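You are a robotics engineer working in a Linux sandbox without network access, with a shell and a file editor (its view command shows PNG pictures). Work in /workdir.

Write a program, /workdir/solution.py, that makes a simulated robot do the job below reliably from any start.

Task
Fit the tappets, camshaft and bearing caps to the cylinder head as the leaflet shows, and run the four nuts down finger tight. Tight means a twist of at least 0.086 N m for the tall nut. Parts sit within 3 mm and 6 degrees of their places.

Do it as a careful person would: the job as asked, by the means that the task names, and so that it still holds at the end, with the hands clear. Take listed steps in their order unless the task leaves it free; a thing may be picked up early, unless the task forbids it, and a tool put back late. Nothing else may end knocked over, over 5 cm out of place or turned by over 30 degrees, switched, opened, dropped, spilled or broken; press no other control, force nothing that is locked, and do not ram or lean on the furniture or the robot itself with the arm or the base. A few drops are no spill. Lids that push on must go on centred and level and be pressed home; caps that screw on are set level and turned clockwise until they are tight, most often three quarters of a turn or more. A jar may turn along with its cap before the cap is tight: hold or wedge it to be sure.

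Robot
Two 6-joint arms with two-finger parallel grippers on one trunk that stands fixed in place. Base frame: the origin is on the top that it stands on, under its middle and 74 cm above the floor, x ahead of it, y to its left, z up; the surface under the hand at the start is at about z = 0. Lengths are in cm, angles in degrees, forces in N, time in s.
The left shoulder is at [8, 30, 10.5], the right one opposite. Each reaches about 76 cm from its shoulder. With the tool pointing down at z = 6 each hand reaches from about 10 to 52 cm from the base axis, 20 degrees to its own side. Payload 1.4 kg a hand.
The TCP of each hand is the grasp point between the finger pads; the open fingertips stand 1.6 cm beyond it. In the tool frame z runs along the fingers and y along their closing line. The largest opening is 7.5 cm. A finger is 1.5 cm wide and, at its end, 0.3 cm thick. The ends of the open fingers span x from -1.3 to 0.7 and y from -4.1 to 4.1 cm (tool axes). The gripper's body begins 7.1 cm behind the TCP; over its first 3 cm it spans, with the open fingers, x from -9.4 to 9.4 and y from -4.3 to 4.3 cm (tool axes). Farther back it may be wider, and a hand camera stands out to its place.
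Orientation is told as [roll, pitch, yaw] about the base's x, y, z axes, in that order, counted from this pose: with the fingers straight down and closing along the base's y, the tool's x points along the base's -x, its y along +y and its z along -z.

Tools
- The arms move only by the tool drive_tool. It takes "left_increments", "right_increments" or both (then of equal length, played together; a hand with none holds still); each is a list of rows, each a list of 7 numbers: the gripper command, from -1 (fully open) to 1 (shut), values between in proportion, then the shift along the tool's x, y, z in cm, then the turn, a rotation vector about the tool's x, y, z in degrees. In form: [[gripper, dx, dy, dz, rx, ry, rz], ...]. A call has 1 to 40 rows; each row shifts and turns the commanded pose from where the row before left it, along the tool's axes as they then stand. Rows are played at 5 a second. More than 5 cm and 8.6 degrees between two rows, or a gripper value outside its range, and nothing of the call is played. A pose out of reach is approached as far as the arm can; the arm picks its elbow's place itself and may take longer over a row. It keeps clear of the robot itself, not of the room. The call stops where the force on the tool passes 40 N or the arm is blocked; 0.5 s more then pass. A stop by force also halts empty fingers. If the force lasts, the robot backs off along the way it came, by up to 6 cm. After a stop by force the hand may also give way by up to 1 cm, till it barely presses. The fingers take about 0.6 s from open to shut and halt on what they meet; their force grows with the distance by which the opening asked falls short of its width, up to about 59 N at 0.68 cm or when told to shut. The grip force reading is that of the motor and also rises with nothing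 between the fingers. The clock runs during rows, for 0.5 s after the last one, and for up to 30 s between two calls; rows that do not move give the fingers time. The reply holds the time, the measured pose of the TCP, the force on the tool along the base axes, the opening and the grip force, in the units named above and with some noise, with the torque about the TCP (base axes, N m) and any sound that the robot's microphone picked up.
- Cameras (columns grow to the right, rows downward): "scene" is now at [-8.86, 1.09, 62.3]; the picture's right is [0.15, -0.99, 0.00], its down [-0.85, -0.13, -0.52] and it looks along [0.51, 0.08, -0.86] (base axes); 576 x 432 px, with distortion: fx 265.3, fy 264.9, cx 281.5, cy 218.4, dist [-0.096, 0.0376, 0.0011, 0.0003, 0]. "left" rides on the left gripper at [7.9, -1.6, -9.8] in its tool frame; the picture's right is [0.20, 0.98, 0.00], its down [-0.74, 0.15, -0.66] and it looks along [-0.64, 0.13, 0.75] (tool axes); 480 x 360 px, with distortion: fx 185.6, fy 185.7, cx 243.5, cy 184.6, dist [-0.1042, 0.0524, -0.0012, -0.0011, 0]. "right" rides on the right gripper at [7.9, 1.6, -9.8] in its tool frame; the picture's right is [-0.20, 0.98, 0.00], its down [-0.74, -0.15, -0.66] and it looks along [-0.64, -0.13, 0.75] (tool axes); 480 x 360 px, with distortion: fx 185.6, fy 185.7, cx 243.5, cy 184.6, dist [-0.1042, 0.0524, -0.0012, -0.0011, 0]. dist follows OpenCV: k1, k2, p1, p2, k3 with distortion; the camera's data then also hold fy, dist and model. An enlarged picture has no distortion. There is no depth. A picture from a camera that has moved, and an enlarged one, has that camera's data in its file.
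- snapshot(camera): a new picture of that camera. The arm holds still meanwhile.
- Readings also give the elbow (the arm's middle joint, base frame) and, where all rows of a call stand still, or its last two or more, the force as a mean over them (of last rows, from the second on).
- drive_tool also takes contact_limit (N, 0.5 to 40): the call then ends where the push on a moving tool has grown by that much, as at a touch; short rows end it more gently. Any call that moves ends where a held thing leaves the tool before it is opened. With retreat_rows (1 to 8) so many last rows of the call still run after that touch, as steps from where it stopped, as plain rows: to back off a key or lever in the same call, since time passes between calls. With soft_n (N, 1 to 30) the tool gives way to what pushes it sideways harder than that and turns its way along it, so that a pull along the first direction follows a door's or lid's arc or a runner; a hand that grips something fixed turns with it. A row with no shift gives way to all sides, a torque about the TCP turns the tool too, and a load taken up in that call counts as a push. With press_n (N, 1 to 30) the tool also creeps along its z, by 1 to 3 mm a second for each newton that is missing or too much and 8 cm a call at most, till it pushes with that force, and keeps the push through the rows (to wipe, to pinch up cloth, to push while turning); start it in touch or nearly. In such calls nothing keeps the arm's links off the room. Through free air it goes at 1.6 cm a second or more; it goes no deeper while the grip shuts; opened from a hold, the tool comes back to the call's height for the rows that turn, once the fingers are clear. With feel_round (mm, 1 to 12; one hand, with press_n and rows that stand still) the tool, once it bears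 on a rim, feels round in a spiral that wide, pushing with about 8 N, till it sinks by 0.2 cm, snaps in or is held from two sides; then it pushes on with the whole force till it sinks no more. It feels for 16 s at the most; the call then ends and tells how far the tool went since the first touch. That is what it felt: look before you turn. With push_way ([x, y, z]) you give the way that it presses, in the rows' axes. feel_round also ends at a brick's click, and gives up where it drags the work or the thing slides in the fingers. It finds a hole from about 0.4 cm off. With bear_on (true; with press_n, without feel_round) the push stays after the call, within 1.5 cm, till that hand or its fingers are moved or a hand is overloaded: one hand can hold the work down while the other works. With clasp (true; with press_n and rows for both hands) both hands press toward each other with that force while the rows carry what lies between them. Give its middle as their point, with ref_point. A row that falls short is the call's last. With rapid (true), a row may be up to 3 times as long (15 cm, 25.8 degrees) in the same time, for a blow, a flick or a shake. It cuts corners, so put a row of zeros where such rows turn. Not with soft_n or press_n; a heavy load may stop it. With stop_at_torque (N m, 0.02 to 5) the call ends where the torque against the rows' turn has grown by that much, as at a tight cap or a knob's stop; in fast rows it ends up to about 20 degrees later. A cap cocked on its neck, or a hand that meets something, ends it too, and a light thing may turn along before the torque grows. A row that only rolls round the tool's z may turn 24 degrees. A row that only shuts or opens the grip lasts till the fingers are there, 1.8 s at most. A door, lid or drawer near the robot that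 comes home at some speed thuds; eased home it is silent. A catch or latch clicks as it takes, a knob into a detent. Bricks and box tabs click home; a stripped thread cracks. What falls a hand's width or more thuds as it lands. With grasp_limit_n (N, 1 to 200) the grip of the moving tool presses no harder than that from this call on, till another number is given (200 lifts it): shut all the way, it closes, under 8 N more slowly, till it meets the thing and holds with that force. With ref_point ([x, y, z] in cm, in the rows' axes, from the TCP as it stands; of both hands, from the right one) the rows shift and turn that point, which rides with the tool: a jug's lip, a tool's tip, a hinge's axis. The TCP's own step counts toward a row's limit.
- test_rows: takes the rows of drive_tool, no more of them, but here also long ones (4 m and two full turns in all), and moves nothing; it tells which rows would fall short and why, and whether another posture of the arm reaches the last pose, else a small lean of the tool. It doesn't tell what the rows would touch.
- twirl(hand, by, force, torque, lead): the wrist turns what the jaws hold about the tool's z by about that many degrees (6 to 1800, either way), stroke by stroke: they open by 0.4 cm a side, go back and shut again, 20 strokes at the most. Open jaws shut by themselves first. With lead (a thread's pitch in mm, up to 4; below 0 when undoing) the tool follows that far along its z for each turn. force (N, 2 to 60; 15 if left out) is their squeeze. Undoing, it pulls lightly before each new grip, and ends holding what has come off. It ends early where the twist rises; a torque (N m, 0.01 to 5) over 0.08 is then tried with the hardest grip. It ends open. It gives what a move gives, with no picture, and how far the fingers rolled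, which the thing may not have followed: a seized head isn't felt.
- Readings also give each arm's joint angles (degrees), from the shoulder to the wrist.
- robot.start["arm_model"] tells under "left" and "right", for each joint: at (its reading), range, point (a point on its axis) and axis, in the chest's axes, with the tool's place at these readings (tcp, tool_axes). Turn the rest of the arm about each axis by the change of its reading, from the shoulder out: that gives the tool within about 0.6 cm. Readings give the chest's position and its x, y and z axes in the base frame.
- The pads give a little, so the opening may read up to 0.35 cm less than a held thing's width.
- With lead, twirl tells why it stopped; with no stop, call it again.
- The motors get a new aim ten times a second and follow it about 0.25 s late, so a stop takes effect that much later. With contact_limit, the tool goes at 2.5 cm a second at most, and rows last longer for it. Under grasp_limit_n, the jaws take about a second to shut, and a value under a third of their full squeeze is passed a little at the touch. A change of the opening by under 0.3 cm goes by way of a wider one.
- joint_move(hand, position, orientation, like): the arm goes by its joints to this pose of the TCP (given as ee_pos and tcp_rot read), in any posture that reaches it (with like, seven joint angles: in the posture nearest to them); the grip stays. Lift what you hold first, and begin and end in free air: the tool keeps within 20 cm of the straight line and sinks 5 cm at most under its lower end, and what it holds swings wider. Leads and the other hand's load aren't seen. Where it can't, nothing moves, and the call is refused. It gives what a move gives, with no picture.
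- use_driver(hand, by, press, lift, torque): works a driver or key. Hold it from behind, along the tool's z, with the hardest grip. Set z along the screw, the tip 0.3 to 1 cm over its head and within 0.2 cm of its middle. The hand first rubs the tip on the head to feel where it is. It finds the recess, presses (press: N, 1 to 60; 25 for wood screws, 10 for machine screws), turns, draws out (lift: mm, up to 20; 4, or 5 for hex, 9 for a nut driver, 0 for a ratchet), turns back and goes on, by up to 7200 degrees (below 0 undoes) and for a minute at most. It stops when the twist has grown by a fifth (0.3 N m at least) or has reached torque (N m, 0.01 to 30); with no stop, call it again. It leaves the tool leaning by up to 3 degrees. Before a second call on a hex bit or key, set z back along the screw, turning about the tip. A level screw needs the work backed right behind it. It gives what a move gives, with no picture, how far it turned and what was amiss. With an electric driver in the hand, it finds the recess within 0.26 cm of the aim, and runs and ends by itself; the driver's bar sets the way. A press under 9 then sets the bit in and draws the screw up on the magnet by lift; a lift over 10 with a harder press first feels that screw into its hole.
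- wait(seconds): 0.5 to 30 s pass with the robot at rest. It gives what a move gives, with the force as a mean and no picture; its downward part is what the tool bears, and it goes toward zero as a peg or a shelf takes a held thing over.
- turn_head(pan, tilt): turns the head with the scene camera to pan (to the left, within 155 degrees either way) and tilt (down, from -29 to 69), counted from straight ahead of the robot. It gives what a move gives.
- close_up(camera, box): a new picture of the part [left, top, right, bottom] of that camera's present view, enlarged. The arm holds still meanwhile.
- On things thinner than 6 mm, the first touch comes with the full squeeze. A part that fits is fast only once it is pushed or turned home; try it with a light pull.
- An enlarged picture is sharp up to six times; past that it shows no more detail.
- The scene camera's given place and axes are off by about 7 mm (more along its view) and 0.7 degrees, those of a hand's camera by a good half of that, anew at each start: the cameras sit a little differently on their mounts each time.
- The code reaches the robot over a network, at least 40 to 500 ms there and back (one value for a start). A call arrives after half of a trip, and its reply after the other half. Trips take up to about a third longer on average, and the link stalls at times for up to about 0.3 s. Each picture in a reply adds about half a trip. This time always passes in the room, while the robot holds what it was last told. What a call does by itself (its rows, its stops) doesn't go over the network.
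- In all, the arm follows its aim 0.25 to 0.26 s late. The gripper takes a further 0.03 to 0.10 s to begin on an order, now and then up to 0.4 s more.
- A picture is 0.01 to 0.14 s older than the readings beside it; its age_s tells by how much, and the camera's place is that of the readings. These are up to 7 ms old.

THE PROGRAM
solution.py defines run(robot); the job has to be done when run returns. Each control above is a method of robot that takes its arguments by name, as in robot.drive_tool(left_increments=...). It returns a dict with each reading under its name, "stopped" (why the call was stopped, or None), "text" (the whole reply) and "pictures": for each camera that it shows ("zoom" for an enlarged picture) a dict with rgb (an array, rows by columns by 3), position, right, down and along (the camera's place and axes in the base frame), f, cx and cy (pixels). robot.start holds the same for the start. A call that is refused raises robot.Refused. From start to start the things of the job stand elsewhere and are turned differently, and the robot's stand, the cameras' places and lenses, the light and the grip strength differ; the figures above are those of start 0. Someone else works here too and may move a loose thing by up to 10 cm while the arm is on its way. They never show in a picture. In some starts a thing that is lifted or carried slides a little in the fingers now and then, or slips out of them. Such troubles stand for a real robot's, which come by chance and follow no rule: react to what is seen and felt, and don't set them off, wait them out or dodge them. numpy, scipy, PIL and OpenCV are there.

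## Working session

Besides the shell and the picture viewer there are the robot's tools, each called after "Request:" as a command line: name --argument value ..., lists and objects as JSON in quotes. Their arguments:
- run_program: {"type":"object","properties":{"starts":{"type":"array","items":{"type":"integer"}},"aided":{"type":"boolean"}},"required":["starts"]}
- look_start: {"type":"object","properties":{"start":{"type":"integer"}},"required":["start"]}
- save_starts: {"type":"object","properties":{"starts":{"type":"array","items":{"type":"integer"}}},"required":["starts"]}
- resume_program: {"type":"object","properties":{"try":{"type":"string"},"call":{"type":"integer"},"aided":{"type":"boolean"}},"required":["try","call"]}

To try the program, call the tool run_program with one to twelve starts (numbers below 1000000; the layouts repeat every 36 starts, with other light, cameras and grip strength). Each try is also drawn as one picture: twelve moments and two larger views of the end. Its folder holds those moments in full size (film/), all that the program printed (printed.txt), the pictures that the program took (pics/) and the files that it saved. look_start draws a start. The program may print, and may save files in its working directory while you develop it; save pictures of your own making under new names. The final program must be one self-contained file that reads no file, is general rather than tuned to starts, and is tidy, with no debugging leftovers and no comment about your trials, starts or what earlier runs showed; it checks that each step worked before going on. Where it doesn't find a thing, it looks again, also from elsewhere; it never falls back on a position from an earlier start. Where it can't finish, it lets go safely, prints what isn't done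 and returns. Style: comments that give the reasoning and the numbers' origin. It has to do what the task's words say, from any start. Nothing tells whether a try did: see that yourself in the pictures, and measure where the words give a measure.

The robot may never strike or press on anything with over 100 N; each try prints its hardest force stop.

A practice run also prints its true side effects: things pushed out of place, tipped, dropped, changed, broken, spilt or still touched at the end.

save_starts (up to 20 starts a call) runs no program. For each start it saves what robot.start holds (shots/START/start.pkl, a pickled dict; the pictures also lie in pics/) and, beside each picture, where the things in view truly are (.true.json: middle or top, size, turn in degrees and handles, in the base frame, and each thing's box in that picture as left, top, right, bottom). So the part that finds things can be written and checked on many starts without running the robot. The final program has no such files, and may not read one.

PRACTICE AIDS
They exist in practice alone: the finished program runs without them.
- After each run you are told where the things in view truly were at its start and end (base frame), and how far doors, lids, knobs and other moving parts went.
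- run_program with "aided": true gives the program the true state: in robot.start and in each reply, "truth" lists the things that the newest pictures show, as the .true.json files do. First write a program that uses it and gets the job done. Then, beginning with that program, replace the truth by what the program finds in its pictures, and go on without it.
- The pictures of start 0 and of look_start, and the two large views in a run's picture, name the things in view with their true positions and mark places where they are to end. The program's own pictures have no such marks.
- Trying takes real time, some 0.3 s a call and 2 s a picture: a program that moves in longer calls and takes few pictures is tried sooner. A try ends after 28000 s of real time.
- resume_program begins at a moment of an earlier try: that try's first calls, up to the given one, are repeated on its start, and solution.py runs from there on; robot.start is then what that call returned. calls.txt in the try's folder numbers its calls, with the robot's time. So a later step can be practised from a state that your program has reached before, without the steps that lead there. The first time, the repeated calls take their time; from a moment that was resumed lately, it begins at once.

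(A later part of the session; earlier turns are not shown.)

View /workdir/runs/015_start0/film.png

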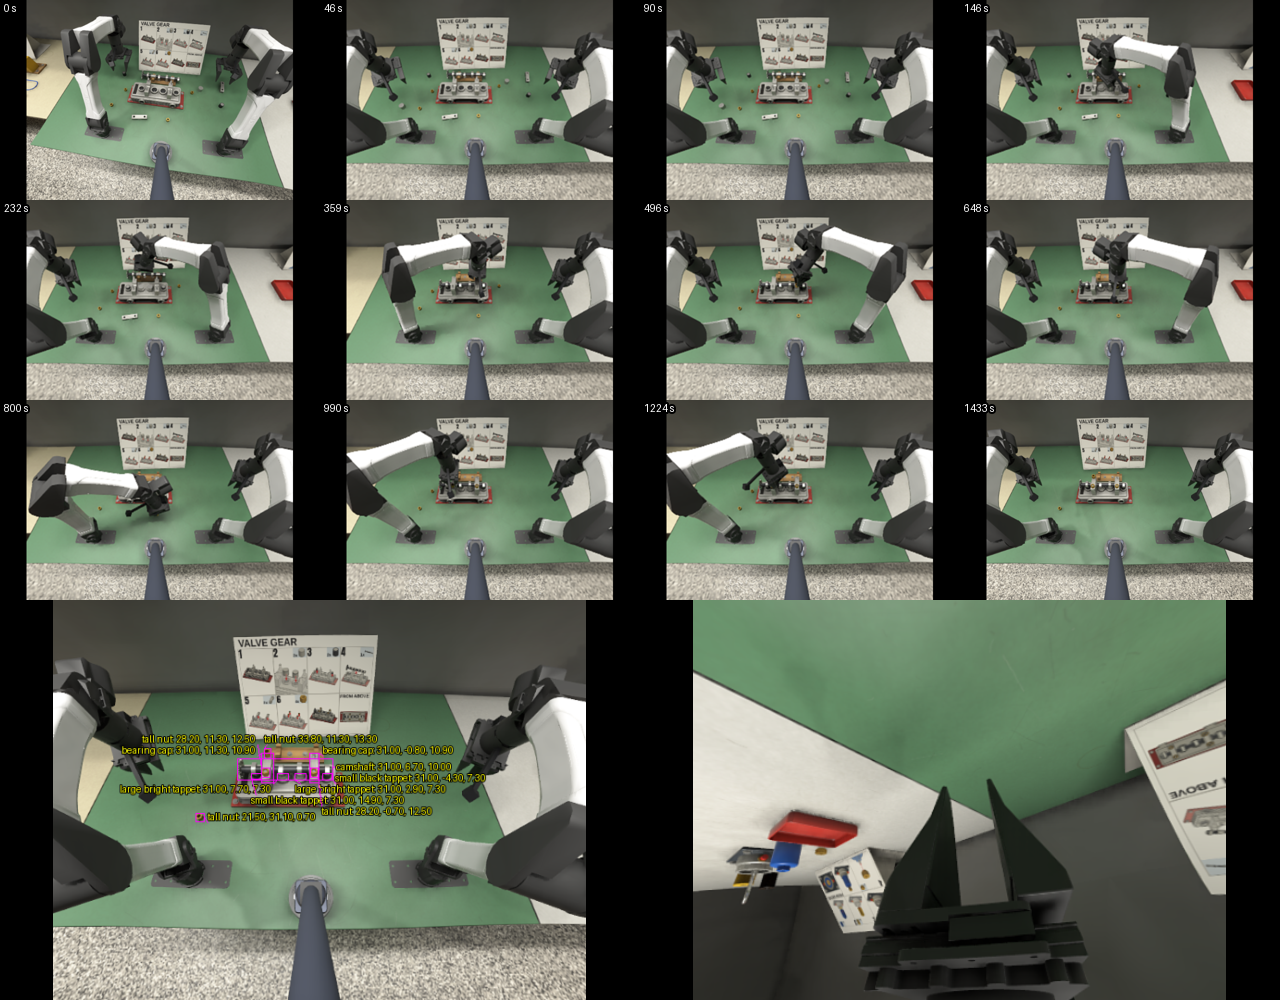

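```bash
cd /workdir && grep -v "scene sees" runs/015_start0/printed.txt | cut -c1-190 | sed -n '/move nut/,$p' | grep -v "held\| grip " | head -150; cat runs/015_start0/calls.txt | sed -n 290,300p | cut -c1-200
```

```text
253 t387 move nut right 4.29 [ 37.09 -14.58   0.01] the nut at -2.8, -6.0 cm lean 15.00 [ 28.00  15.00 111.00  38.00  92.00  -4.00] [ 54.00  16.00  80.00  67.00  90.00 -11.00] 
     257 right sees nut  0.94 94 [-0.18 -0.14 -0.16] [ 0.10  0.11  0.21]
     259 right sees nut  0.92 94 [-0.01  0.08 -0.05] [ 0.16  0.16  0.24]
   260 down err [-0.12 -0.04  0.23] [ 0.04  0.13  0.06] F [ 2.00  0.00  1.00] op 3.33 0.0
   261 shut err [-0.13 -0.03  0.14] [-0.09  0.03 -0.18] F [ 1.00  1.00  3.00] op 1.61 59.1
   262 lifted  F [-0.00 -1.00 -2.00] op 1.61 58.8
     266 right sees Head  0.87 222 [-0.02  0.04 -0.05] [ 0.22  0.12  0.24]
     268 right sees Head  0.89 216 [-0.01  0.05 -0.03] [ 0.36  0.12  0.15]
   269 hover err [-0.03  0.02  0.10] [ 0.07 -0.00  0.12] F [ 2.00  6.00  3.00] op 1.57 59.0
   272 peck err [-0.06 -0.10 -0.42] [ 0.26 -0.92  0.16] F [ 2.00  5.00  7.00] op 1.57 58.8
   272 seat err [-0.06 -0.10  0.13] [ 0.26 -0.92  0.16] F [ 2.00  5.00  7.00] op 1.57 58.8
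     275 right sees Head  0.90 209 [ 0.00  0.03 -0.07] [ 0.32  0.08  0.13]
     276 right sees nut  0.86 94 [-0.06 -0.01  0.04] [ 0.11  0.35 -0.37]
276 t419    seat off [-0.06 -0.01  0.04] [ 0.11  0.35 -0.00] [('tall nu', [28.2, -0.7, 13.3], 30.0, 0)]
276 t419 stroke 4.33 right 120 [ 46.61  14.84  82.21  72.09  62.69 -75.74] 
     279 right sees Head  0.95 127 [ 0.02  0.04 -0.02] [ 0.40  0.23  0.07]
     280 right sees nut  0.88 94 [ 0.04 -0.03 -0.05] [-0.04 -0.31 -0.04]
280 t425    nut [ 0.02 -0.03 -0.01] 59.59 0.08 [('tall nu', [28.2, -0.7, 13.3], 30.0, 0)]
   284 turned err [-0.24 -0.01  0.14] [-0.41  0.21 -0.33] twist -1.036 M [ 0.01  0.04  0.11] F [-4.00 -8.00 -1.00] op 1.65 14.0
   288 turned err [ 0.02 -0.01  0.23] [-0.25 -0.30 -0.16] twist -0.841 M [ 0.03 -0.04  0.11] F [-3.00 -8.00 -5.00] op 1.65 12.3
   292 turned err [ 0.01  0.03  0.19] [-0.11 -0.71  0.10] twist -0.872 M [ 0.02  0.11  0.09] F [-1.00 -6.00 -1.00] op 1.65 14.8
     295 right sees Head  0.92 89 [-0.00  0.06  0.01] [ 0.69  0.24  0.13]
Setback: the hand's camera does not make out the head.
295 t467 TROUBLE at ['step', 'run_down', 'follow_nut', 'seen_on_head', 'head_near'] [('left', array([ 25.80,  37.05,  16.70])), ('right', array([28.52, -1.37, 14.63]))] 
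297 t472 stroke 4.52 right 120 [ 42.76  12.85  87.14  68.36  54.42 -78.67] 
     300 right sees Head  0.95 122 [ 0.05  0.04  0.01] [ 0.47  0.13  0.06]
     301 right sees nut  0.89 94 [-0.01 -0.04  0.02] [ 0.07  0.10 -0.03]
301 t474    nut [ 0.02 -0.03 -0.15] 59.56 0.13 [('tall nu', [28.2, -0.7, 13.1], 30.0, 0)]
   306 turned err [-0.14  0.03  0.12] [-0.39 -0.28 -0.38] twist -1.560 M [-0.01  0.01  0.10] F [-1.00 -6.00 -4.00] op 1.65 11.7
   310 turned err [-0.03  0.02  0.19] [-0.31 -0.38 -0.38] twist -1.338 M [ 0.00  0.02  0.05] F [-1.00 -5.00 -0.00] op 1.65 11.1
   314 turned err [ 0.05  0.06  0.17] [ 0.12 -0.91 -0.05] twist -0.838 M [-0.02  0.08  0.05] F [ 1.00 -2.00  1.00] op 1.65 15.4
     317 right sees Head  0.89 76 [-0.04  0.03 -0.06] [ 0.31  0.12  0.20]
Setback: the hand's camera does not make out the head.
317 t520 TROUBLE at ['step', 'run_down', 'follow_nut', 'seen_on_head', 'head_near'] [('left', array([ 25.80,  37.05,  16.70])), ('right', array([28.50, -1.39, 14.43]))] 
320 t527 stroke 4.37 right 120 [ 50.56  16.87  79.23  73.93  70.86 -72.64] 
     323 right sees Head  0.96 103 [-0.04  0.10 -0.04] [ 0.42  0.26  0.15]
     324 right sees nut  0.89 94 [-0.03 -0.04  0.05] [ 0.09  0.16  0.04]
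324 t530    nut [ 0.02 -0.05 -0.25] 59.60 0.19 [('tall nu', [28.2, -0.7, 13.0], 30.0, 0)]
   328 turned err [-0.03 -0.03  0.04] [ 0.27 -0.11 -0.16] twist -0.322 M [ 0.01  0.06  0.08] F [-0.00 -4.00  0.00] op 1.65 11.7
   332 turned err [ 0.11 -0.03  0.16] [-0.07 -0.48 -0.17] twist -0.564 M [ 0.08  0.01  0.09] F [ 1.00 -1.00  0.00] op 1.65 15.7
   336 turned err [ 0.15 -0.06  0.16] [-0.03 -0.48 -0.08] twist -0.561 M [ 0.11 -0.03  0.08] F [-4.00 -9.00 -0.00] op 1.65 12.9
     339 right sees Head  0.96 92 [-0.03  0.04 -0.05] [ 0.38  0.24  0.11]
Setback: the hand's camera does not make out the head.
339 t572 TROUBLE at ['step', 'run_down', 'follow_nut', 'seen_on_head', 'head_near'] [('left', array([ 25.80,  37.05,  16.70])), ('right', array([28.41, -1.08, 14.30]))] 
341 t577 stroke 5.32 right 120 [ 46.66  14.46  83.72  70.55  62.73 -75.65] 
     344 right sees Head  0.95 120 [ 0.05  0.04  0.02] [ 0.44  0.16  0.06]
     345 right sees nut  0.84 94 [-0.02 -0.04  0.00] [ 0.04  0.13  0.30]
345 t579    nut [ 0.02 -0.04 -0.39] 59.90 0.13 [('tall nu', [28.2, -0.7, 12.9], 30.0, 0)]
   350 turned err [-0.06 -0.00 -0.01] [-0.12 -0.14 -0.34] twist -1.019 M [ 0.05 -0.02  0.09] F [-2.00 -6.00 -0.00] op 1.65 11.3
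   354 turned err [-0.02  0.04 -0.04] [ 0.08 -0.44  0.01] twist -0.860 M [ 0.07  0.03  0.08] F [-1.00 -4.00  0.00] op 1.65 15.4
   358 turned err [ 0.03  0.04  0.02] [-0.03 -0.54  0.00] twist -0.941 M [ 0.05 -0.03  0.12] F [-2.00 -8.00 -2.00] op 1.65 12.7
     361 right sees Head  0.93 86 [-0.00  0.02 -0.04] [ 0.33  0.24  0.03]
Setback: the hand's camera does not make out the head.
361 t625 TROUBLE at ['step', 'run_down', 'follow_nut', 'seen_on_head', 'head_near'] [('left', array([ 25.80,  37.05,  16.70])), ('right', array([28.62, -1.25, 14.01]))] 
364 t632 stroke 5.39 right 120 [ 50.55  16.88  79.78  73.50  70.81 -73.02] 
     367 right sees Head  0.95 100 [-0.05  0.10 -0.02] [ 0.40  0.28  0.14]
     368 right sees nut  0.89 94 [-0.02 -0.05  0.05] [ 0.10  0.16  0.03]
368 t635    nut [ 0.03 -0.04 -0.50] 59.93 0.18 [('tall nu', [28.2, -0.7, 12.8], 30.0, 0)]
   373 turned err [-0.10 -0.07  0.05] [-0.06  0.31 -0.24] twist -0.538 M [ 0.03  0.00 -0.02] F [-5.00 -9.00  0.00] op 1.65 10.5
   377 turned err [-0.02 -0.07 -0.00] [-0.19  0.02 -0.24] twist -0.799 M [ 0.04 -0.05  0.06] F [-3.00 -6.00 -3.00] op 1.65 15.2
   381 turned err [ 0.02 -0.07  0.02] [-0.01 -0.09 -0.06] twist -0.632 M [ 0.03  0.08  0.11] F [-2.00 -6.00 -1.00] op 1.65 11.7
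     384 right sees Head  0.95 89 [-0.04  0.06 -0.04] [ 0.42  0.28  0.12]
Setback: the hand's camera does not make out the head.
384 t679 TROUBLE at ['step', 'run_down', 'follow_nut', 'seen_on_head', 'head_near'] [('left', array([ 25.80,  37.05,  16.70])), ('right', array([28.44, -1.25, 14.00]))] 
386 t684 stroke 5.67 right 120 [ 50.55  16.86  80.04  73.27  70.81 -73.05] 
     389 right sees Head  0.96 101 [-0.05  0.09  0.03] [ 0.42  0.22  0.15]
     390 right sees nut  0.88 94 [-0.02 -0.04  0.02] [ 0.14  0.03 -0.19]
390 t686    nut [ 0.02 -0.03 -0.63] 59.74 0.15 [('tall nu', [28.2, -0.7, 12.6], 30.0, 0)]
   394 turned err [ 0.00 -0.00 -0.17] [ 0.22  0.25 -0.32] twist -0.409 M [-0.04  0.04  0.06] F [-1.00 -6.00 -0.00] op 1.68 16.1
   398 turned err [ 0.09 -0.05  0.13] [-0.08 -0.23 -0.23] twist -0.561 M [ 0.04 -0.10  0.08] F [-2.00 -6.00 -1.00] op 1.65 15.1
   402 turned err [ 0.12  0.01  0.10] [ 0.05 -0.35 -0.59] twist -0.426 M [-0.02  0.00  0.09] F [-2.00 -7.00  0.00] op 1.65 12.3
     405 right sees Head  0.94 88 [-0.05  0.05 -0.02] [ 0.40  0.26  0.17]
Setback: the hand's camera does not make out the head.
405 t731 TROUBLE at ['step', 'run_down', 'follow_nut', 'seen_on_head', 'head_near'] [('left', array([ 25.80,  37.05,  16.70])), ('right', array([28.29, -1.11, 13.99]))] 
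407 t736 stroke 5.89 right 120 [ 50.55  16.78  80.44  72.87  70.84 -72.84] 
     410 right sees Head  0.95 114 [ 0.07  0.01 -0.01] [ 0.39  0.20  0.00]
     411 right sees nut  0.93 76 [-0.01 -0.02  0.02] [ 0.20  0.01  0.67]
411 t738    nut [ 0.01 -0.02 -0.76] 60.40 0.20 [('tall nu', [28.2, -0.7, 12.5], 31.0, 0)]
   415 !! ['stopped in row 3 (right hand): the torque grew by the amount asked; the commanded pose is now the measured one']
   415 turned err [ 0.61 -0.53  0.02] [-38.85  -0.08 -97.08] twist -0.000 M [ 0.04 -0.11 -0.10] F [-2.00 -2.00  0.00] op 1.65 15.9
     422 right sees Head  0.91 135 [ 0.02  0.02 -0.01] [ 0.41  0.13  0.08]
     423 right sees nut  0.92 76 [-0.02 -0.03  0.00] [  0.13   0.15 -15.50]
423 t759    nut [ 0.02 -0.03 -0.76] 44.90 0.20 [('tall nu', [28.2, -0.7, 12.5], 15.0, 0)]
423 t759 move nut left 4.42 [17.18 -1.68  0.02] the nut at 2.8, -6.0 cm lean 22.00 [-71.00   7.00 122.00  29.00  90.00  -1.00] [-47.00  19.00  77.00  61.00  95.00  13.00] 
     427 left sees nut  0.94 94 [-0.38  0.03  0.15] [-0.09  0.43  0.17]
     429 left sees nut  0.96 94 [-0.01 -0.00  0.01] [ 0.02  0.26 -0.33]
   430 down err [-0.13  0.18  0.01] [-0.10  0.60 -0.19] F [-0.00 -2.00  3.00] op 3.33 0.0
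   431 shut err [-0.11  0.14 -0.11] [-0.01  0.40 -0.00] F [ 0.00 -1.00  3.00] op 1.61 58.7
   432 lifted  F [-1.00  1.00 -5.00] op 1.61 59.4
     436 left sees Head  0.87 49 [-0.08 -0.20 -0.10] [-0.89 -0.11 -0.23]
Setback: the hand's camera does not make out the head.
436 t781 TROUBLE at ['step', 'fit_next', 'bring', 'insert', 'head_near'] [('left', array([33.28, -0.04, 16.71])), ('right', array([ 26.16, -37.10,  16.43]))] 
   445 set down err [-0.12 -0.12  0.15] [ 0.19 -0.12  0.26] F [-0.00  0.00  8.00] op 1.61 59.3
     449 left sees nut  0.91 94 [ 0.11 -0.13  0.19] [-0.16 -0.33  0.11]
449 t802 move nut left 4.76 [18.03 -1.23  0.19] the nut at -2.8, 6.0 cm lean 22.00 [-68.00   6.00 122.00  29.00  95.00  12.00] [-38.00  -8.00 107.00  59.00  98.00  21.00] 
     452 left sees nut  0.90 94 [-0.05 -0.02 -0.04] [-0.07 -0.08 -0.11]
     454 left sees nut  0.93 94 [ 0.02  0.03 -0.00] [-0.26 -0.04 -0.30]
   455 down err [-0.11  0.05 -0.18] [-0.04  0.24 -0.12] F [-2.00 -0.00  2.00] op 3.29 0.1
   456 shut err [-0.10  0.06 -0.21] [ 0.15  0.24  0.06] F [-1.00  1.00  2.00] op 1.61 59.1
   457 lifted  F [-1.00  0.00 -3.00] op 1.61 59.1
     461 left sees Head  0.86 172 [-0.01 -0.12  0.02] [-0.44 -0.22 -0.03]
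     463 left sees Head  0.85 170 [-0.04 -0.14  0.01] [-0.43 -0.29 -0.15]
   465 hover err [-0.05  0.01 -0.05] [ 0.05  0.18 -0.23] F [ 4.00 -0.00  3.00] op 1.61 58.7
   468 peck err [ 0.02 -0.04 -0.40] [-0.61 -1.13 -0.23] F [ 3.00 -0.00  7.00] op 1.61 59.0
   468 seat err [ 0.02 -0.04  0.15] [-0.61 -1.13 -0.23] F [ 3.00 -0.00  7.00] op 1.61 59.0
     471 left sees Head  0.84 174 [-0.09 -0.15 -0.01] [-0.40 -0.25 -0.26]
     472 left sees nut  0.86 94 [ 0.00  0.02  0.01] [-0.28  0.51  0.87]
472 t829    seat off [ 0.00  0.02  0.01] [-0.28  0.51  0.00] [('tall nu', [28.2, 11.3, 13.3], 90.0, 0)]
472 t829 stroke 5.34 left 60 [-40.78   0.35  97.81  70.07  80.68 -39.37] 
     475 left sees Head  0.81 171 [ 0.22 -0.06 -0.01] [ 0.04 -1.41 -0.08]
     476 left sees nut  0.93 94 [ 0.04  0.07  0.03] [-1.19  0.24 -0.21]
476 t835    nut [ 0.10  0.01  0.04] -59.35 1.65 [('tall nu', [28.2, 11.3, 13.3], 90.0, 0)]
   480 turned err [-0.03  0.15  0.02] [-0.20  0.51 -0.59] twist -0.187 M [-0.15 -0.04  0.12] F [-1.00  1.00  2.00] op 1.68 14.5
   484 turned err [ 0.03  0.00 -0.11] [ 0.03  0.11 -0.22] twist -0.135 M [-0.19 -0.09  0.12] F [-3.00  3.00 -1.00] op 1.68 16.6
   488 turned err [ 0.04 -0.07 -0.12] [ 0.09  0.41 -0.31] twist -0.147 M [-0.18 -0.09  0.14] F [-3.00  3.00  0.00] op 1.68 16.3
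     491 left sees Head  0.85 173 [-0.09 -0.10  0.01] [-0.11  0.14 -0.34]
     492 left sees nut  0.89 94 [ 0.01 -0.04 -0.06] [-0.09  0.07  0.40]
492 t875    nut [-0.03 -0.03 -0.10] -58.94 0.11 [('tall nu', [28.2, 11.3, 13.2], -89.0, 0)]
   494 turned err [ 0.02 -0.06 -0.10] [ 0.05  0.38 -0.18] twist -0.147 M [-0.09 -0.15  0.10] F [-4.00  3.00 -0.00] op 1.68 10.6
   498 turned err [ 0.07 -0.07 -0.10] [ 0.14  0.08  0.10] twist -0.095 M [-0.09 -0.19  0.08] F [-6.00  2.00 -0.00] op 1.68 15.9
   502 turned err [ 0.05 -0.04 -0.10] [ 0.06 -0.02 -0.19] twist -0.160 M [ 0.00 -0.14  0.11] F [-0.00 -1.00 -0.00] op 1.68 16.3
   506 turned err [-0.03  0.00 -0.11] [ 0.05  0.38 -0.18] twist -0.158 M [-0.05 -0.17  0.08] F [-4.00  1.00 -0.00] op 1.68 15.7
     509 left sees Head  0.84 176 [-0.11 -0.14 -0.01] [-0.17  0.25 -0.40]
     510 left sees nut  0.89 94 [ 0.01 -0.06  0.04] [-0.12  0.14 -0.21]
510 t926    nut [-0.04 -0.04 -0.16] -59.15 0.18 [('tall nu', [28.2, 11.3, 13.1], 31.0, 0)]
   512 turned err [ 0.02 -0.05 -0.13] [-0.13  0.48 -0.03] twist -0.154 M [-0.03 -0.15  0.10] F [-3.00  1.00  0.00] op 1.68 16.0
   516 turned err [ 0.02 -0.01 -0.08] [-0.14  0.38 -0.41] twist -0.201 M [-0.06 -0.15  0.11] F [-3.00  1.00  1.00] op 1.65 15.8
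   520 turned err [ 0.00 -0.03 -0.15] [ 0.04  0.58 -0.12] twist -0.137 M [-0.04 -0.21  0.09] F [-4.00  3.00 -0.00] op 1.68 16.2
   524 turned err [ 0.05 -0.10 -0.16] [-0.21  0.38 -0.32] twist -0.217 M [-0.10 -0.14  0.10] F [-4.00  2.00  1.00] op 1.68 16.0
     527 left sees Head  0.81 183 [-0.08 -0.12  0.01] [-0.13 -0.01 -0.23]
     528 left sees nut  0.86 94 [ 0.01 -0.00 -0.01] [-0.26  0.21  0.43]
528 t976    nut [ 0.01 -0.01 -0.27] -58.73 0.33 [('tall nu', [28.2, 11.3, 13.0], 151.0, 0)]
   530 turned err [ 0.04  0.01 -0.06] [-0.08  0.17  0.00] twist -0.132 M [-0.09 -0.14  0.12] F [-4.00  1.00 -1.00] op 1.65 15.8
   534 turned err [ 0.01  0.01 -0.15] [-0.10  0.67 -0.38] twist -0.182 M [-0.11 -0.11  0.13] F [-1.00 -1.00  0.00] op 1.68 16.7
   538 turned err [ 0.04 -0.03 -0.13] [-0.09 -0.03 -0.38] twist -0.220 M [-0.13 -0.14  0.10] F [-3.00  2.00  0.00] op 1.65 16.1
   542 turned err [ 0.06 -0.04 -0.13] [-0.13  0.07 -0.19] twist -0.187 M [-0.09 -0.01  0.09] F [-4.00  1.00  0.00] op 1.68 16.5
     545 left sees Head  0.87 160 [ 0.02 -0.10 -0.04] [-0.08 -0.25 -0.21]
     546 left sees nut  0.85 94 [ 0.02 -0.02  0.06] [-0.43  0.29  0.26]
546 t1026    nut [-0.01 -0.02 -0.31] -58.47 0.51 [('tall nu', [28.2, 11.3, 12.9], -89.0, 0)]
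   548 turned err [ 0.01 -0.02 -0.18] [ 0.13  0.35 -0.08] twist -0.127 M [-0.11 -0.16  0.11] F [-4.00  2.00 -0.00] op 1.68 16.1
   552 turned err [-0.01 -0.14 -0.15] [ 0.05  0.35 -0.37] twist -0.206 M [-0.16 -0.14  0.04] F [-4.00  3.00 -0.00] op 1.68 16.2
   556 turned err [-0.02 -0.09 -0.12] [-0.03  0.44 -0.27] twist -0.191 M [-0.12 -0.15  0.13] F [-0.00  0.00 -0.00] op 1.68 16.0
   560 turned err [ 0.01  0.01 -0.16] [-0.06  0.54 -0.36] twist -0.177 M [-0.05 -0.17  0.13] F [-4.00  3.00  0.00] op 1.68 16.0
     563 left sees Head  0.84 165 [ 0.00 -0.08 -0.00] [-0.08 -0.27 -0.22]
     564 left sees nut  0.91 94 [ 0.02 -0.04  0.01] [-0.67  0.37  0.06]
564 t1077    nut [-0.02 -0.03 -0.40] -58.42 0.77 [('tall nu', [28.2, 11.3, 12.9], 31.0, 0)]
   566 turned err [ 0.05 -0.21 -0.22] [ 0.18  0.37 -0.32] twist -0.178 M [-0.07 -0.10  0.09] F [ 1.00 -1.00  0.00] op 1.68 16.0
   570 turned err [ 0.08 -0.09 -0.20] [ 0.31  0.37 -0.23] twist -0.100 M [-0.06 -0.22  0.09] F [-6.00  3.00 -0.00] op 1.68 16.2
   574 turned err [ 0.12 -0.13 -0.17] [ 0.33  0.47 -0.13] twist -0.062 M [-0.05 -0.10  0.08] F [ 0.00 -2.00  0.00] op 1.68 16.6
   578 turned err [ 0.04 -0.15 -0.20] [ 0.34  0.27 -0.13] twist -0.115 M [-0.07 -0.16  0.00] F [-5.00  4.00  0.00] op 1.68 15.9
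290 454.7 s drive_tool
291 457.0 s drive_tool
292 461.7 s drive_tool
293 463.1 s drive_tool
294 467.0 s drive_tool
295 467.3 s close_up
296 469.0 s drive_tool
297 471.6 s drive_tool
298 472.9 s drive_tool
299 474.0 s drive_tool
300 474.3 s close_up
```

```bash
cd /workdir && grep -v "scene sees" runs/015_start0/printed.txt | cut -c1-190 | sed -n '/^ *578 turned/,/^705/p' | grep -v "held" | tail -62; grep -v "scene sees" runs/015_start3/printed.txt | cut -c1-190 | grep "move\|Setback\|seat off\|stroke\|   nut\|!!" | head -90; python3 rl.py 015:0 295 436 708 723 015:3 903 926
```

```text
   605 grip 28 err [ 0.21 -0.01 -0.30] [-0.57  0.27 -0.13] F [-2.00  3.00 -0.00] op 1.68 16.0
   606 turned err [ 0.11 -0.11 -0.28] [ 0.27  0.75 -0.28] twist -0.097 M [-0.04 -0.10  0.06] F [-1.00 -2.00 -1.00] op 1.68 16.6
   609 grip 29 err [ 0.20 -0.02 -0.16] [-0.51  0.51 -0.03] F [-2.00  4.00 -1.00] op 1.68 10.3
   610 turned err [ 0.14 -0.12 -0.17] [ 0.38  0.06 -0.29] twist -0.093 M [-0.08 -0.11  0.09] F [-6.00  3.00 -1.00] op 1.68 10.3
   613 grip 30 err [ 0.27 -0.00 -0.24] [-0.55  0.32 -0.23] F [-1.00  2.00 -0.00] op 1.68 15.4
   614 turned err [ 0.19 -0.15 -0.23] [ 0.18  0.35 -0.29] twist -0.105 M [-0.07 -0.15  0.09] F [-4.00  3.00 -0.00] op 1.68 16.4
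     617 left sees Head  0.84 171 [-0.01 -0.07 -0.03] [ 0.06 -0.30 -0.08]
     618 left sees nut  0.86 94 [ 0.02 -0.02  0.03] [-0.65  0.35 -0.27]
618 t1227    nut [-0.01 -0.03 -0.65] -58.14 0.74 [('tall nu', [28.2, 11.3, 12.6], 32.0, 0)]
   619 grip 31 err [ 0.24  0.02 -0.20] [-0.50  0.31 -0.38] F [-2.00  2.00  1.00] op 1.68 15.5
   620 turned err [ 0.16 -0.12 -0.21] [ 0.38  0.06 -0.34] twist -0.096 M [-0.02 -0.21  0.12] F [-4.00  1.00 -1.00] op 1.68 16.3
   623 grip 32 err [ 0.24  0.03 -0.24] [-0.42  0.22 -0.09] F [-1.00  2.00  0.00] op 1.68 16.0
   624 turned err [ 0.13 -0.08 -0.25] [ 0.35  0.16 -0.43] twist -0.119 M [-0.06 -0.16  0.12] F [-3.00  1.00 -1.00] op 1.68 15.1
   627 grip 33 err [ 0.24  0.04 -0.25] [-0.55  0.41 -0.19] F [-1.00  2.00  0.00] op 1.68 10.7
   628 turned err [ 0.14 -0.09 -0.22] [ 0.40  0.06 -0.24] twist -0.082 M [-0.09 -0.12  0.14] F [-5.00  1.00  0.00] op 1.68 11.6
   631 grip 34 err [ 0.20  0.01 -0.27] [-0.36  0.21 -0.25] F [-1.00  2.00 -0.00] op 1.68 15.7
   632 turned err [ 0.12 -0.09 -0.26] [ 0.15  0.06 -0.43] twist -0.167 M [-0.07 -0.17  0.12] F [-4.00  2.00  1.00] op 1.68 15.4
     635 left sees Head  0.83 177 [-0.05 -0.12 -0.03] [-0.05 -0.24 -0.29]
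     636 left sees nut  0.85 94 [ 0.00 -0.01  0.01] [-0.46  0.40  0.39]
636 t1277    nut [-0.01 -0.00 -0.74] -57.75 0.61 [('tall nu', [28.2, 11.3, 12.5], 152.0, 0)]
   637 grip 35 err [ 0.33  0.03 -0.20] [-0.49 -0.05 -0.28] F [ 0.00  2.00  0.00] op 1.65 15.8
   638 turned err [ 0.21 -0.18 -0.22] [ 0.10 -0.07 -0.53] twist -0.175 M [-0.02 -0.01  0.11] F [-4.00  1.00  0.00] op 1.65 15.8
   641 grip 36 err [ 0.20  0.03 -0.24] [-0.32  0.45 -0.38] F [-2.00  3.00  0.00] op 1.68 16.4
   642 !! ['stopped in row 5 (left hand): the torque grew by the amount asked; the commanded pose is now the measured one']
   642 turned err [ 0.03 -0.24 -0.21] [-11.68   0.03 -43.68] twist -0.000 M [-0.22  0.00 -0.07] F [ 1.00  1.00 -0.00] op 1.68 16.2
     647 left sees Head  0.86 188 [-0.05 -0.13 -0.02] [-0.18  0.08 -0.24]
     648 left sees nut  0.87 94 [-0.01 -0.02 -0.00] [  0.10  -0.02 -15.18]
648 t1304    nut [-0.02 -0.01 -0.77] -72.93 0.11 [('tall nu', [28.2, 11.3, 12.5], 77.0, 0)]
648 t1304 move nut left 4.63 [33.03 26.02 -0.01] the nut at 2.8, -6.0 cm lean 22.00 [-12.00  -5.00 134.00  32.00  78.00 -30.00] [-47.00  19.00  77.00  61.00  95.00  13.00] 
     651 left sees nut  0.89 94 [-0.07  0.01 -0.10] [ 0.22  0.03 -0.34]
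     653 left sees nut  0.90 94 [ 0.02  0.02  0.03] [ 0.07  0.01  0.03]
   654 down err [-0.28  0.06 -0.12] [-0.23  0.45  0.08] F [ 0.00 -1.00  3.00] op 3.25 0.0
   655 shut err [-0.29  0.06 -0.19] [-0.29  0.55  0.11] F [-1.00  1.00  1.00] op 1.61 59.2
   656 lifted  F [-2.00  1.00 -4.00] op 1.61 58.4
     660 left sees Head  0.84 49 [-0.08 -0.18 -0.08] [-0.62 -0.17 -0.32]
Setback: the hand's camera does not make out the head.
660 t1321 TROUBLE at ['step', 'fit_next', 'bring', 'insert', 'head_near'] [('left', array([33.25, -0.05, 16.63])), ('right', array([ 26.16, -37.10,  16.43]))] 
   669 set down err [ 0.01 -0.15  0.13] [ 0.09 -0.18 -0.07] F [-1.00  1.00 10.00] op 1.61 59.0
     673 left sees nut  0.94 94 [ 0.14 -0.06  0.17] [-0.16 -0.17  0.62]
673 t1342 move nut left 4.89 [ 18.57   5.44   0.17] the nut at 2.8, 6.0 cm lean 15.00 [-63.00  -0.00 128.00  36.00  89.00  -6.00] [-34.00   9.00  89.00  69.00  82.00 -32.00] 
     676 left sees nut  0.91 94 [ 0.01 -0.02 -0.06] [-0.13 -0.08 -0.12]
     678 left sees nut  0.93 94 [ 0.01 -0.01  0.03] [-0.29 -0.02 -0.45]
   679 down err [-0.01 -0.03  0.08] [-0.23  0.32 -0.16] F [-1.00 -0.00  3.00] op 3.29 0.0
   680 shut err [-0.12  0.06 -0.09] [ 0.02  0.42  0.03] F [-1.00 -1.00  1.00] op 1.61 58.7
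   681 lifted  F [-0.00 -1.00 -3.00] op 1.61 59.0
     685 left sees Head  0.87 126 [-0.08 -0.03 -0.06] [-0.26  0.04 -0.25]
     687 left sees Head  0.84 120 [-0.10 -0.06 -0.02] [-0.22  0.13 -0.23]
   688 hover err [ 0.02 -0.01  0.04] [ 0.09  0.21 -0.11] F [ 4.00 -2.00  2.00] op 1.61 58.2
   691 peck err [ 0.00 -0.02 -0.49] [-0.29 -0.59 -0.07] F [ 5.00 -1.00  7.00] op 1.61 58.5
   691 seat err [ 0.00 -0.02  0.06] [-0.29 -0.59 -0.07] F [ 5.00 -1.00  7.00] op 1.61 58.5
     694 left sees Head  0.86 118 [-0.11 -0.01 -0.08] [ 0.03 -0.24 -0.13]
     695 left sees nut  0.96 88 [ 0.02  0.05 -0.09] [-0.72  0.18 -0.22]
695 t1368    seat off [ 0.02  0.05 -0.09] [-0.72  0.18 -0.00] [('tall nu', [33.8, 11.3, 13.3], 30.0, 0)]
695 t1368 stroke 5.28 left 60 [-34.10   9.68  87.84  69.36  82.75 -31.78] 
     698 left sees Head  0.92 70 [ 0.03 -0.05 -0.04] [ 0.31 -0.14  0.08]
Setback: the hand's camera does not make out the head.
698 t1374 TROUBLE at ['step', 'run_down', 'follow_nut', 'seen_on_head', 'head_near'] [('left', array([ 33.59,  11.17,  17.15])), ('right', array([ 26.16, -37.10,  16.43]))] 
700 t1379 stroke 5.66 left 60 [-34.10   9.68  87.84  69.36  82.75 -31.78] 
     703 left sees Head  0.94 61 [-0.05 -0.08  0.04] [-0.41 -0.39 -0.36]
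Setback: the hand's camera does not make out the head.
703 t1381 TROUBLE at ['step', 'run_down', 'follow_nut', 'seen_on_head', 'head_near'] [('left', array([ 33.29,  11.46,  17.12])), ('right', array([ 26.16, -37.10,  16.43]))] 
705 t1386 stroke 6.00 left 60 [-34.10   9.68  87.84  69.36  82.75 -31.78] 
      nut [ 37.11 -40.67   0.70] yaw 95 tilt 0 (array([-0.09,  0.13, -0.00]), 35.0, 0)
      nut [ 39.00 -35.06   0.70] yaw 129 tilt 0 (array([ 0.00,  0.14,  0.00]), -171.0, 0)
      nut [ 48.05  25.57   0.69] yaw 119 tilt 0 (array([-0.15,  0.07, -0.01]), -119.0, 0)
      nut [ 49.51  19.57   0.70] yaw 114 tilt 0 (array([-0.19,  0.07, -0.00]), -5.0, 0)
50 t76 move large tappet right 4.50 [ 22.77 -50.70  -0.01] the large tappet at -2.4 cm lean 0.00 [-48.00  14.00 111.00  57.00  91.00  -2.00] [ 29.00  14.00  96.00  73.00  91.00 -15.00] 
74 t108    seat off [-0.04 -0.01 -0.07] [ 0.17  1.62  0.00] [('large b', [31.0, -17.1, 7.3], -134.0, 0)]
74 t108 move large tappet left 5.18 [33.58 21.51 -0.03] the large tappet at 2.4 cm lean 22.00 [-18.00  -5.00 131.00  29.00  88.00  -1.00] [-58.00  40.00  56.00  63.00 101.00  32.00] 
100 t137    seat off [-0.03 -0.06 -0.07] [-0.26  0.22 -0.00] [('large b', [31.0, -12.3, 7.3], 34.0, 0)]
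100 t137 move small tappet right 4.65 [ 49.08 -42.25  -0.03] the small tappet at -9.6 cm lean 15.00 [-15.00  40.00  72.00  56.00  91.00   1.00] [ 13.00  -5.00 116.00  59.00  97.00  28.00] 
125 t167    seat off [-0.05 -0.01 -0.09] [ 0.17  0.38 -0.00] [('small b', [31.0, -24.3, 7.3], 76.0, 0)]
125 t167 move small tappet left 4.91 [48.93 -2.94 -0.06] the small tappet at 9.6 cm lean 30.00 [-37.00  43.00  68.00  37.00  93.00   9.00] [-55.00  15.00  96.00  37.00  92.00   7.00] 
154 t200    seat off [-0.06  0.00 -0.07] [-0.49  0.11  0.00] [('small b', [31.0, -5.1, 7.3], 29.0, 0)]
154 t200 move camshaft left 8.31 [ 37.20   4.33   2.02] [ 37.61   8.00   1.95] lean 26.02 [-41.00  18.00 106.00  33.00  97.00  41.00] [-41.00  17.00 107.00  34.00  78.00   0.00] 
172 t220 move camshaft right 4.58 [ 37.48   8.03   1.72] the camshaft lean 19.65 [  51.00   36.00   80.00   48.00  110.00   87.00] [ 32.00  -5.00 113.00  58.00  81.00 -58.00] 
197 t254    seat off [-0.01 -0.08 -0.13] [-0.12  0.50 -0.01] [('camshaf', [31.0, -13.4, 10.0], -90.0, 2)]
197 t254 move cap right 4.72 [ 17.37 -28.49  -0.04] the cap at -6.0 cm lean 8.00 [-10.00 -27.00 149.00  58.00  98.00  63.00] [ 17.00   8.00  96.00  71.00  93.00  18.00] 
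Setback: the hand's camera does not make out the head.
220 t282 move cap right 5.01 [ 22.03 -33.68  -0.13] the cap at -6.0 cm lean 8.00 [-10.00  -9.00 137.00  47.00  91.00  -2.00] [ 17.00   8.00  96.00  71.00  93.00  18.00] 
Setback: the hand's camera does not make out the head.
246 t309 move cap right 4.91 [ 44.09 -29.84  -0.48] the cap at -6.0 cm lean 15.00 [ -0.00  20.00 105.00  43.00  88.00  -9.00] [ 22.00  -8.00 112.00  65.00  96.00  22.00] 
268 t330    seat off [-0.29  0.06  0.29] [-0.60  1.48 -0.20] [('bearing', [31.0, -20.7, 10.9], -90.0, 0)]
Setback: the cap does not sit in its place.
270 t334 move cap right 5.40 [ 30.73 -20.53  10.21] the cap at -6.0 cm lean 22.00 [ 24.00 -13.00 116.00  61.00  99.00  24.00] [ 24.00 -15.00 118.00  59.00  99.00  23.00] 
294 t357    seat off [-0.08  0.07  0.14] [-0.07  0.26 -0.23] [('bearing', [31.0, -20.6, 10.9], -90.0, 0)]
294 t357 move cap right 5.16 [12.29 16.22 -0.07] the cap at 6.0 cm lean 15.00 [  84.00   42.00   69.00   66.00  104.00   69.00] [  42.00    6.00   98.00   68.00  101.00   42.00] 
319 t386    seat off [-0.14  0.00  0.16] [ 0.79  0.52  0.12] [('bearing', [31.0, -8.7, 10.9], -90.0, 0)]
319 t386 move nut right 4.48 [ 39.00 -35.06   0.00] the nut at 2.8, -6.0 cm lean 15.00 [ -8.00  16.00 110.00  43.00  94.00  14.00] [ 18.00   3.00  96.00  70.00  95.00  19.00] 
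Setback: the hand's camera does not make out the head.
342 t413 move nut right 4.66 [ 37.11 -40.67  -0.00] the nut at 2.8, -6.0 cm lean 15.00 [-18.00  15.00 111.00  43.00  85.00 -22.00] [ 18.00   3.00  96.00  70.00  95.00  19.00] 
Setback: the hand's camera does not make out the head.
365 t438 move nut right 4.80 [ 35.60 -36.17  -0.18] the nut at 2.8, -6.0 cm lean 22.00 [-10.00   4.00 126.00  32.00  93.00   6.00] [ 20.00  -4.00 103.00  62.00  98.00  19.00] 
Setback: the hand's camera does not make out the head.
388 t462 move nut right 4.84 [ 40.78 -29.49  -0.30] the nut at -2.8, -6.0 cm lean 22.00 [  1.00  13.00 115.00  33.00  88.00  -6.00] [ 24.00 -15.00 113.00  65.00  99.00  24.00] 
413 t487    seat off [-0.03  0.03  0.02] [-0.23  0.64 -0.00] [('tall nu', [28.2, -20.7, 13.3], -150.0, 0)]
413 t487 stroke 5.74 right 60 [ 17.88 -12.23 109.99  69.33  75.88 -39.02] 
417 t492    nut [-0.01 -0.04  0.00] 0.27 0.47 [('tall nu', [28.2, -20.7, 13.3], -150.0, 0)]
433 t527    nut [ 0.01 -0.02 -0.06] 0.45 0.71 [('tall nu', [28.2, -20.7, 13.2], 31.0, 0)]
451 t572    nut [ 0.01 -0.03 -0.13] 0.44 0.67 [('tall nu', [28.2, -20.7, 13.1], 151.0, 0)]
469 t618    nut [ 0.00 -0.04 -0.20] 0.22 0.76 [('tall nu', [28.2, -20.7, 13.0], -90.0, 0)]
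487 t663    nut [ 0.01 -0.02 -0.29] -0.19 0.63 [('tall nu', [28.2, -20.7, 12.9], 30.0, 0)]
505 t708    nut [ 0.00 -0.03 -0.39] -0.48 0.65 [('tall nu', [28.2, -20.7, 12.9], 150.0, 0)]
523 t753    nut [-0.01 -0.05 -0.45] -1.35 0.69 [('tall nu', [28.2, -20.7, 12.8], -91.0, 0)]
541 t798    nut [ 0.01 -0.03 -0.55] -2.10 0.63 [('tall nu', [28.2, -20.7, 12.7], 28.0, 0)]
559 t843    nut [ 0.01 -0.02 -0.64] -2.33 0.47 [('tall nu', [28.2, -20.7, 12.6], 147.0, 0)]
577 t889    nut [ 0.01 -0.03 -0.71] -3.32 0.57 [('tall nu', [28.2, -20.7, 12.5], -94.0, 0)]
   583 !! ['stopped in row 3 (right hand): the torque grew by the amount asked; the commanded pose is now the measured one']
591 t916    nut [-0.01 -0.03 -0.73] -10.83 0.71 [('tall nu', [28.2, -20.7, 12.5], -161.0, 0)]
591 t916 move nut right 4.41 [ 33.43 -33.01  -0.16] the nut at 2.8, -6.0 cm lean 15.00 [ -6.00   4.00 124.00  40.00  89.00  -5.00] [ 18.00   3.00  96.00  70.00  95.00  19.00] 
Setback: the hand's camera does not make out the head.
614 t942 move nut left 4.91 [49.51 19.57 -0.00] the nut at -2.8, 6.0 cm lean 22.00 [-13.00  30.00  90.00  38.00  98.00  24.00] [-61.00  27.00  65.00  64.00  89.00   1.00] 
655 t986    seat off [ 0.00  0.03  0.03] [-0.71  0.88  0.00] [('tall nu', [28.2, -8.7, 13.3], -30.0, 0)]
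655 t986 stroke 4.68 left 120 [-69.83  28.84  64.15  70.75  54.55 -63.27] 
659 t990    nut [ 0.02 -0.01 -0.10] -59.42 0.42 [('tall nu', [28.2, -8.7, 13.3], -30.0, 0)]
676 t1031    nut [-0.00 -0.02 -0.21] -57.93 0.23 [('tall nu', [28.2, -8.7, 13.1], -30.0, 0)]
694 t1079    nut [-0.06 -0.04 -0.36] -57.21 0.21 [('tall nu', [28.2, -8.7, 13.0], -148.0, 0)]
712 t1127    nut [-0.06 -0.02 -0.51] -56.64 0.35 [('tall nu', [28.2, -8.7, 12.8], 92.0, 0)]
730 t1174    nut [ 0.11 -0.01 -0.72] -57.11 0.12 [('tall nu', [28.2, -8.7, 12.6], -27.0, 0)]
   744 !! ['stopped in row 4 (left hand): the torque grew by the amount asked; the commanded pose is now the measured one']
752 t1228    nut [ 0.05 -0.01 -0.80] -72.60 0.51 [('tall nu', [28.2, -8.7, 12.5], -43.0, 0)]
752 t1228 move nut right 4.42 [ 41.69 -32.13  -0.28] the nut at 2.8, -6.0 cm lean 15.00 [ -3.00  21.00 104.00  43.00  91.00   2.00] [ 18.00   3.00  96.00  70.00  95.00  19.00] 
Setback: the hand's camera does not make out the head.
775 t1257 move nut right 4.72 [ 34.68 -33.89  -0.19] the nut at 2.8, -6.0 cm lean 15.00 [ -7.00   7.00 121.00  40.00  91.00  -0.00] [ 18.00   3.00  96.00  70.00  95.00  19.00] 
Setback: the hand's camera does not make out the head.
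798 t1281 move nut right 4.78 [ 37.27 -34.55  -0.20] the nut at 2.8, -6.0 cm lean 22.00 [ -9.00   7.00 123.00  33.00  85.00 -13.00] [ 20.00  -4.00 103.00  62.00  98.00  19.00] 
Setback: the hand's camera does not make out the head.
820 t1303 move nut left 5.27 [48.05 25.57 -0.01] the nut at 2.8, 6.0 cm lean 30.00 [ -3.00  19.00 108.00  24.00 103.00  27.00] [-54.00  26.00  69.00  53.00  92.00   7.00] 
Setback: the hand's camera does not make out the head.
846 t1334 move nut right 6.03 [ 49.35 -26.17  -0.41] the nut at 2.8, -6.0 cm lean 22.00 [  2.00  38.00  77.00  61.00  70.00 -69.00] [ 14.00  -1.00 100.00  68.00  75.00 -42.00] 
Setback: the hand's camera does not make out the head.
869 t1363 move nut right 6.50 [ 42.23 -30.69  -0.30] the nut at 2.8, -6.0 cm lean 38.00 [-12.00  19.00 109.00  44.00  54.00 -71.00] [  6.00 -11.00 113.00  56.00  61.00 -46.00] 
Setback: the hand's camera does not make out the head.
891 t1388 move nut right 6.13 [ 40.64 -30.10  -0.24] the nut at 2.8, -6.0 cm lean 15.00 [ -0.00  23.00 101.00  59.00  76.00 -84.00] [ 18.00   3.00  96.00  70.00  95.00  19.00] 
Setback: the hand's camera does not make out the head.
914 t1415 move nut right 5.76 [ 47.76 -30.18  -0.39] the nut at 2.8, -6.0 cm lean 22.00 [   3.00   31.00   88.00   51.00  109.00   55.00] [ 20.00  -4.00 103.00  62.00  98.00  19.00] 
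Setback: the hand's camera does not make out the head.
```

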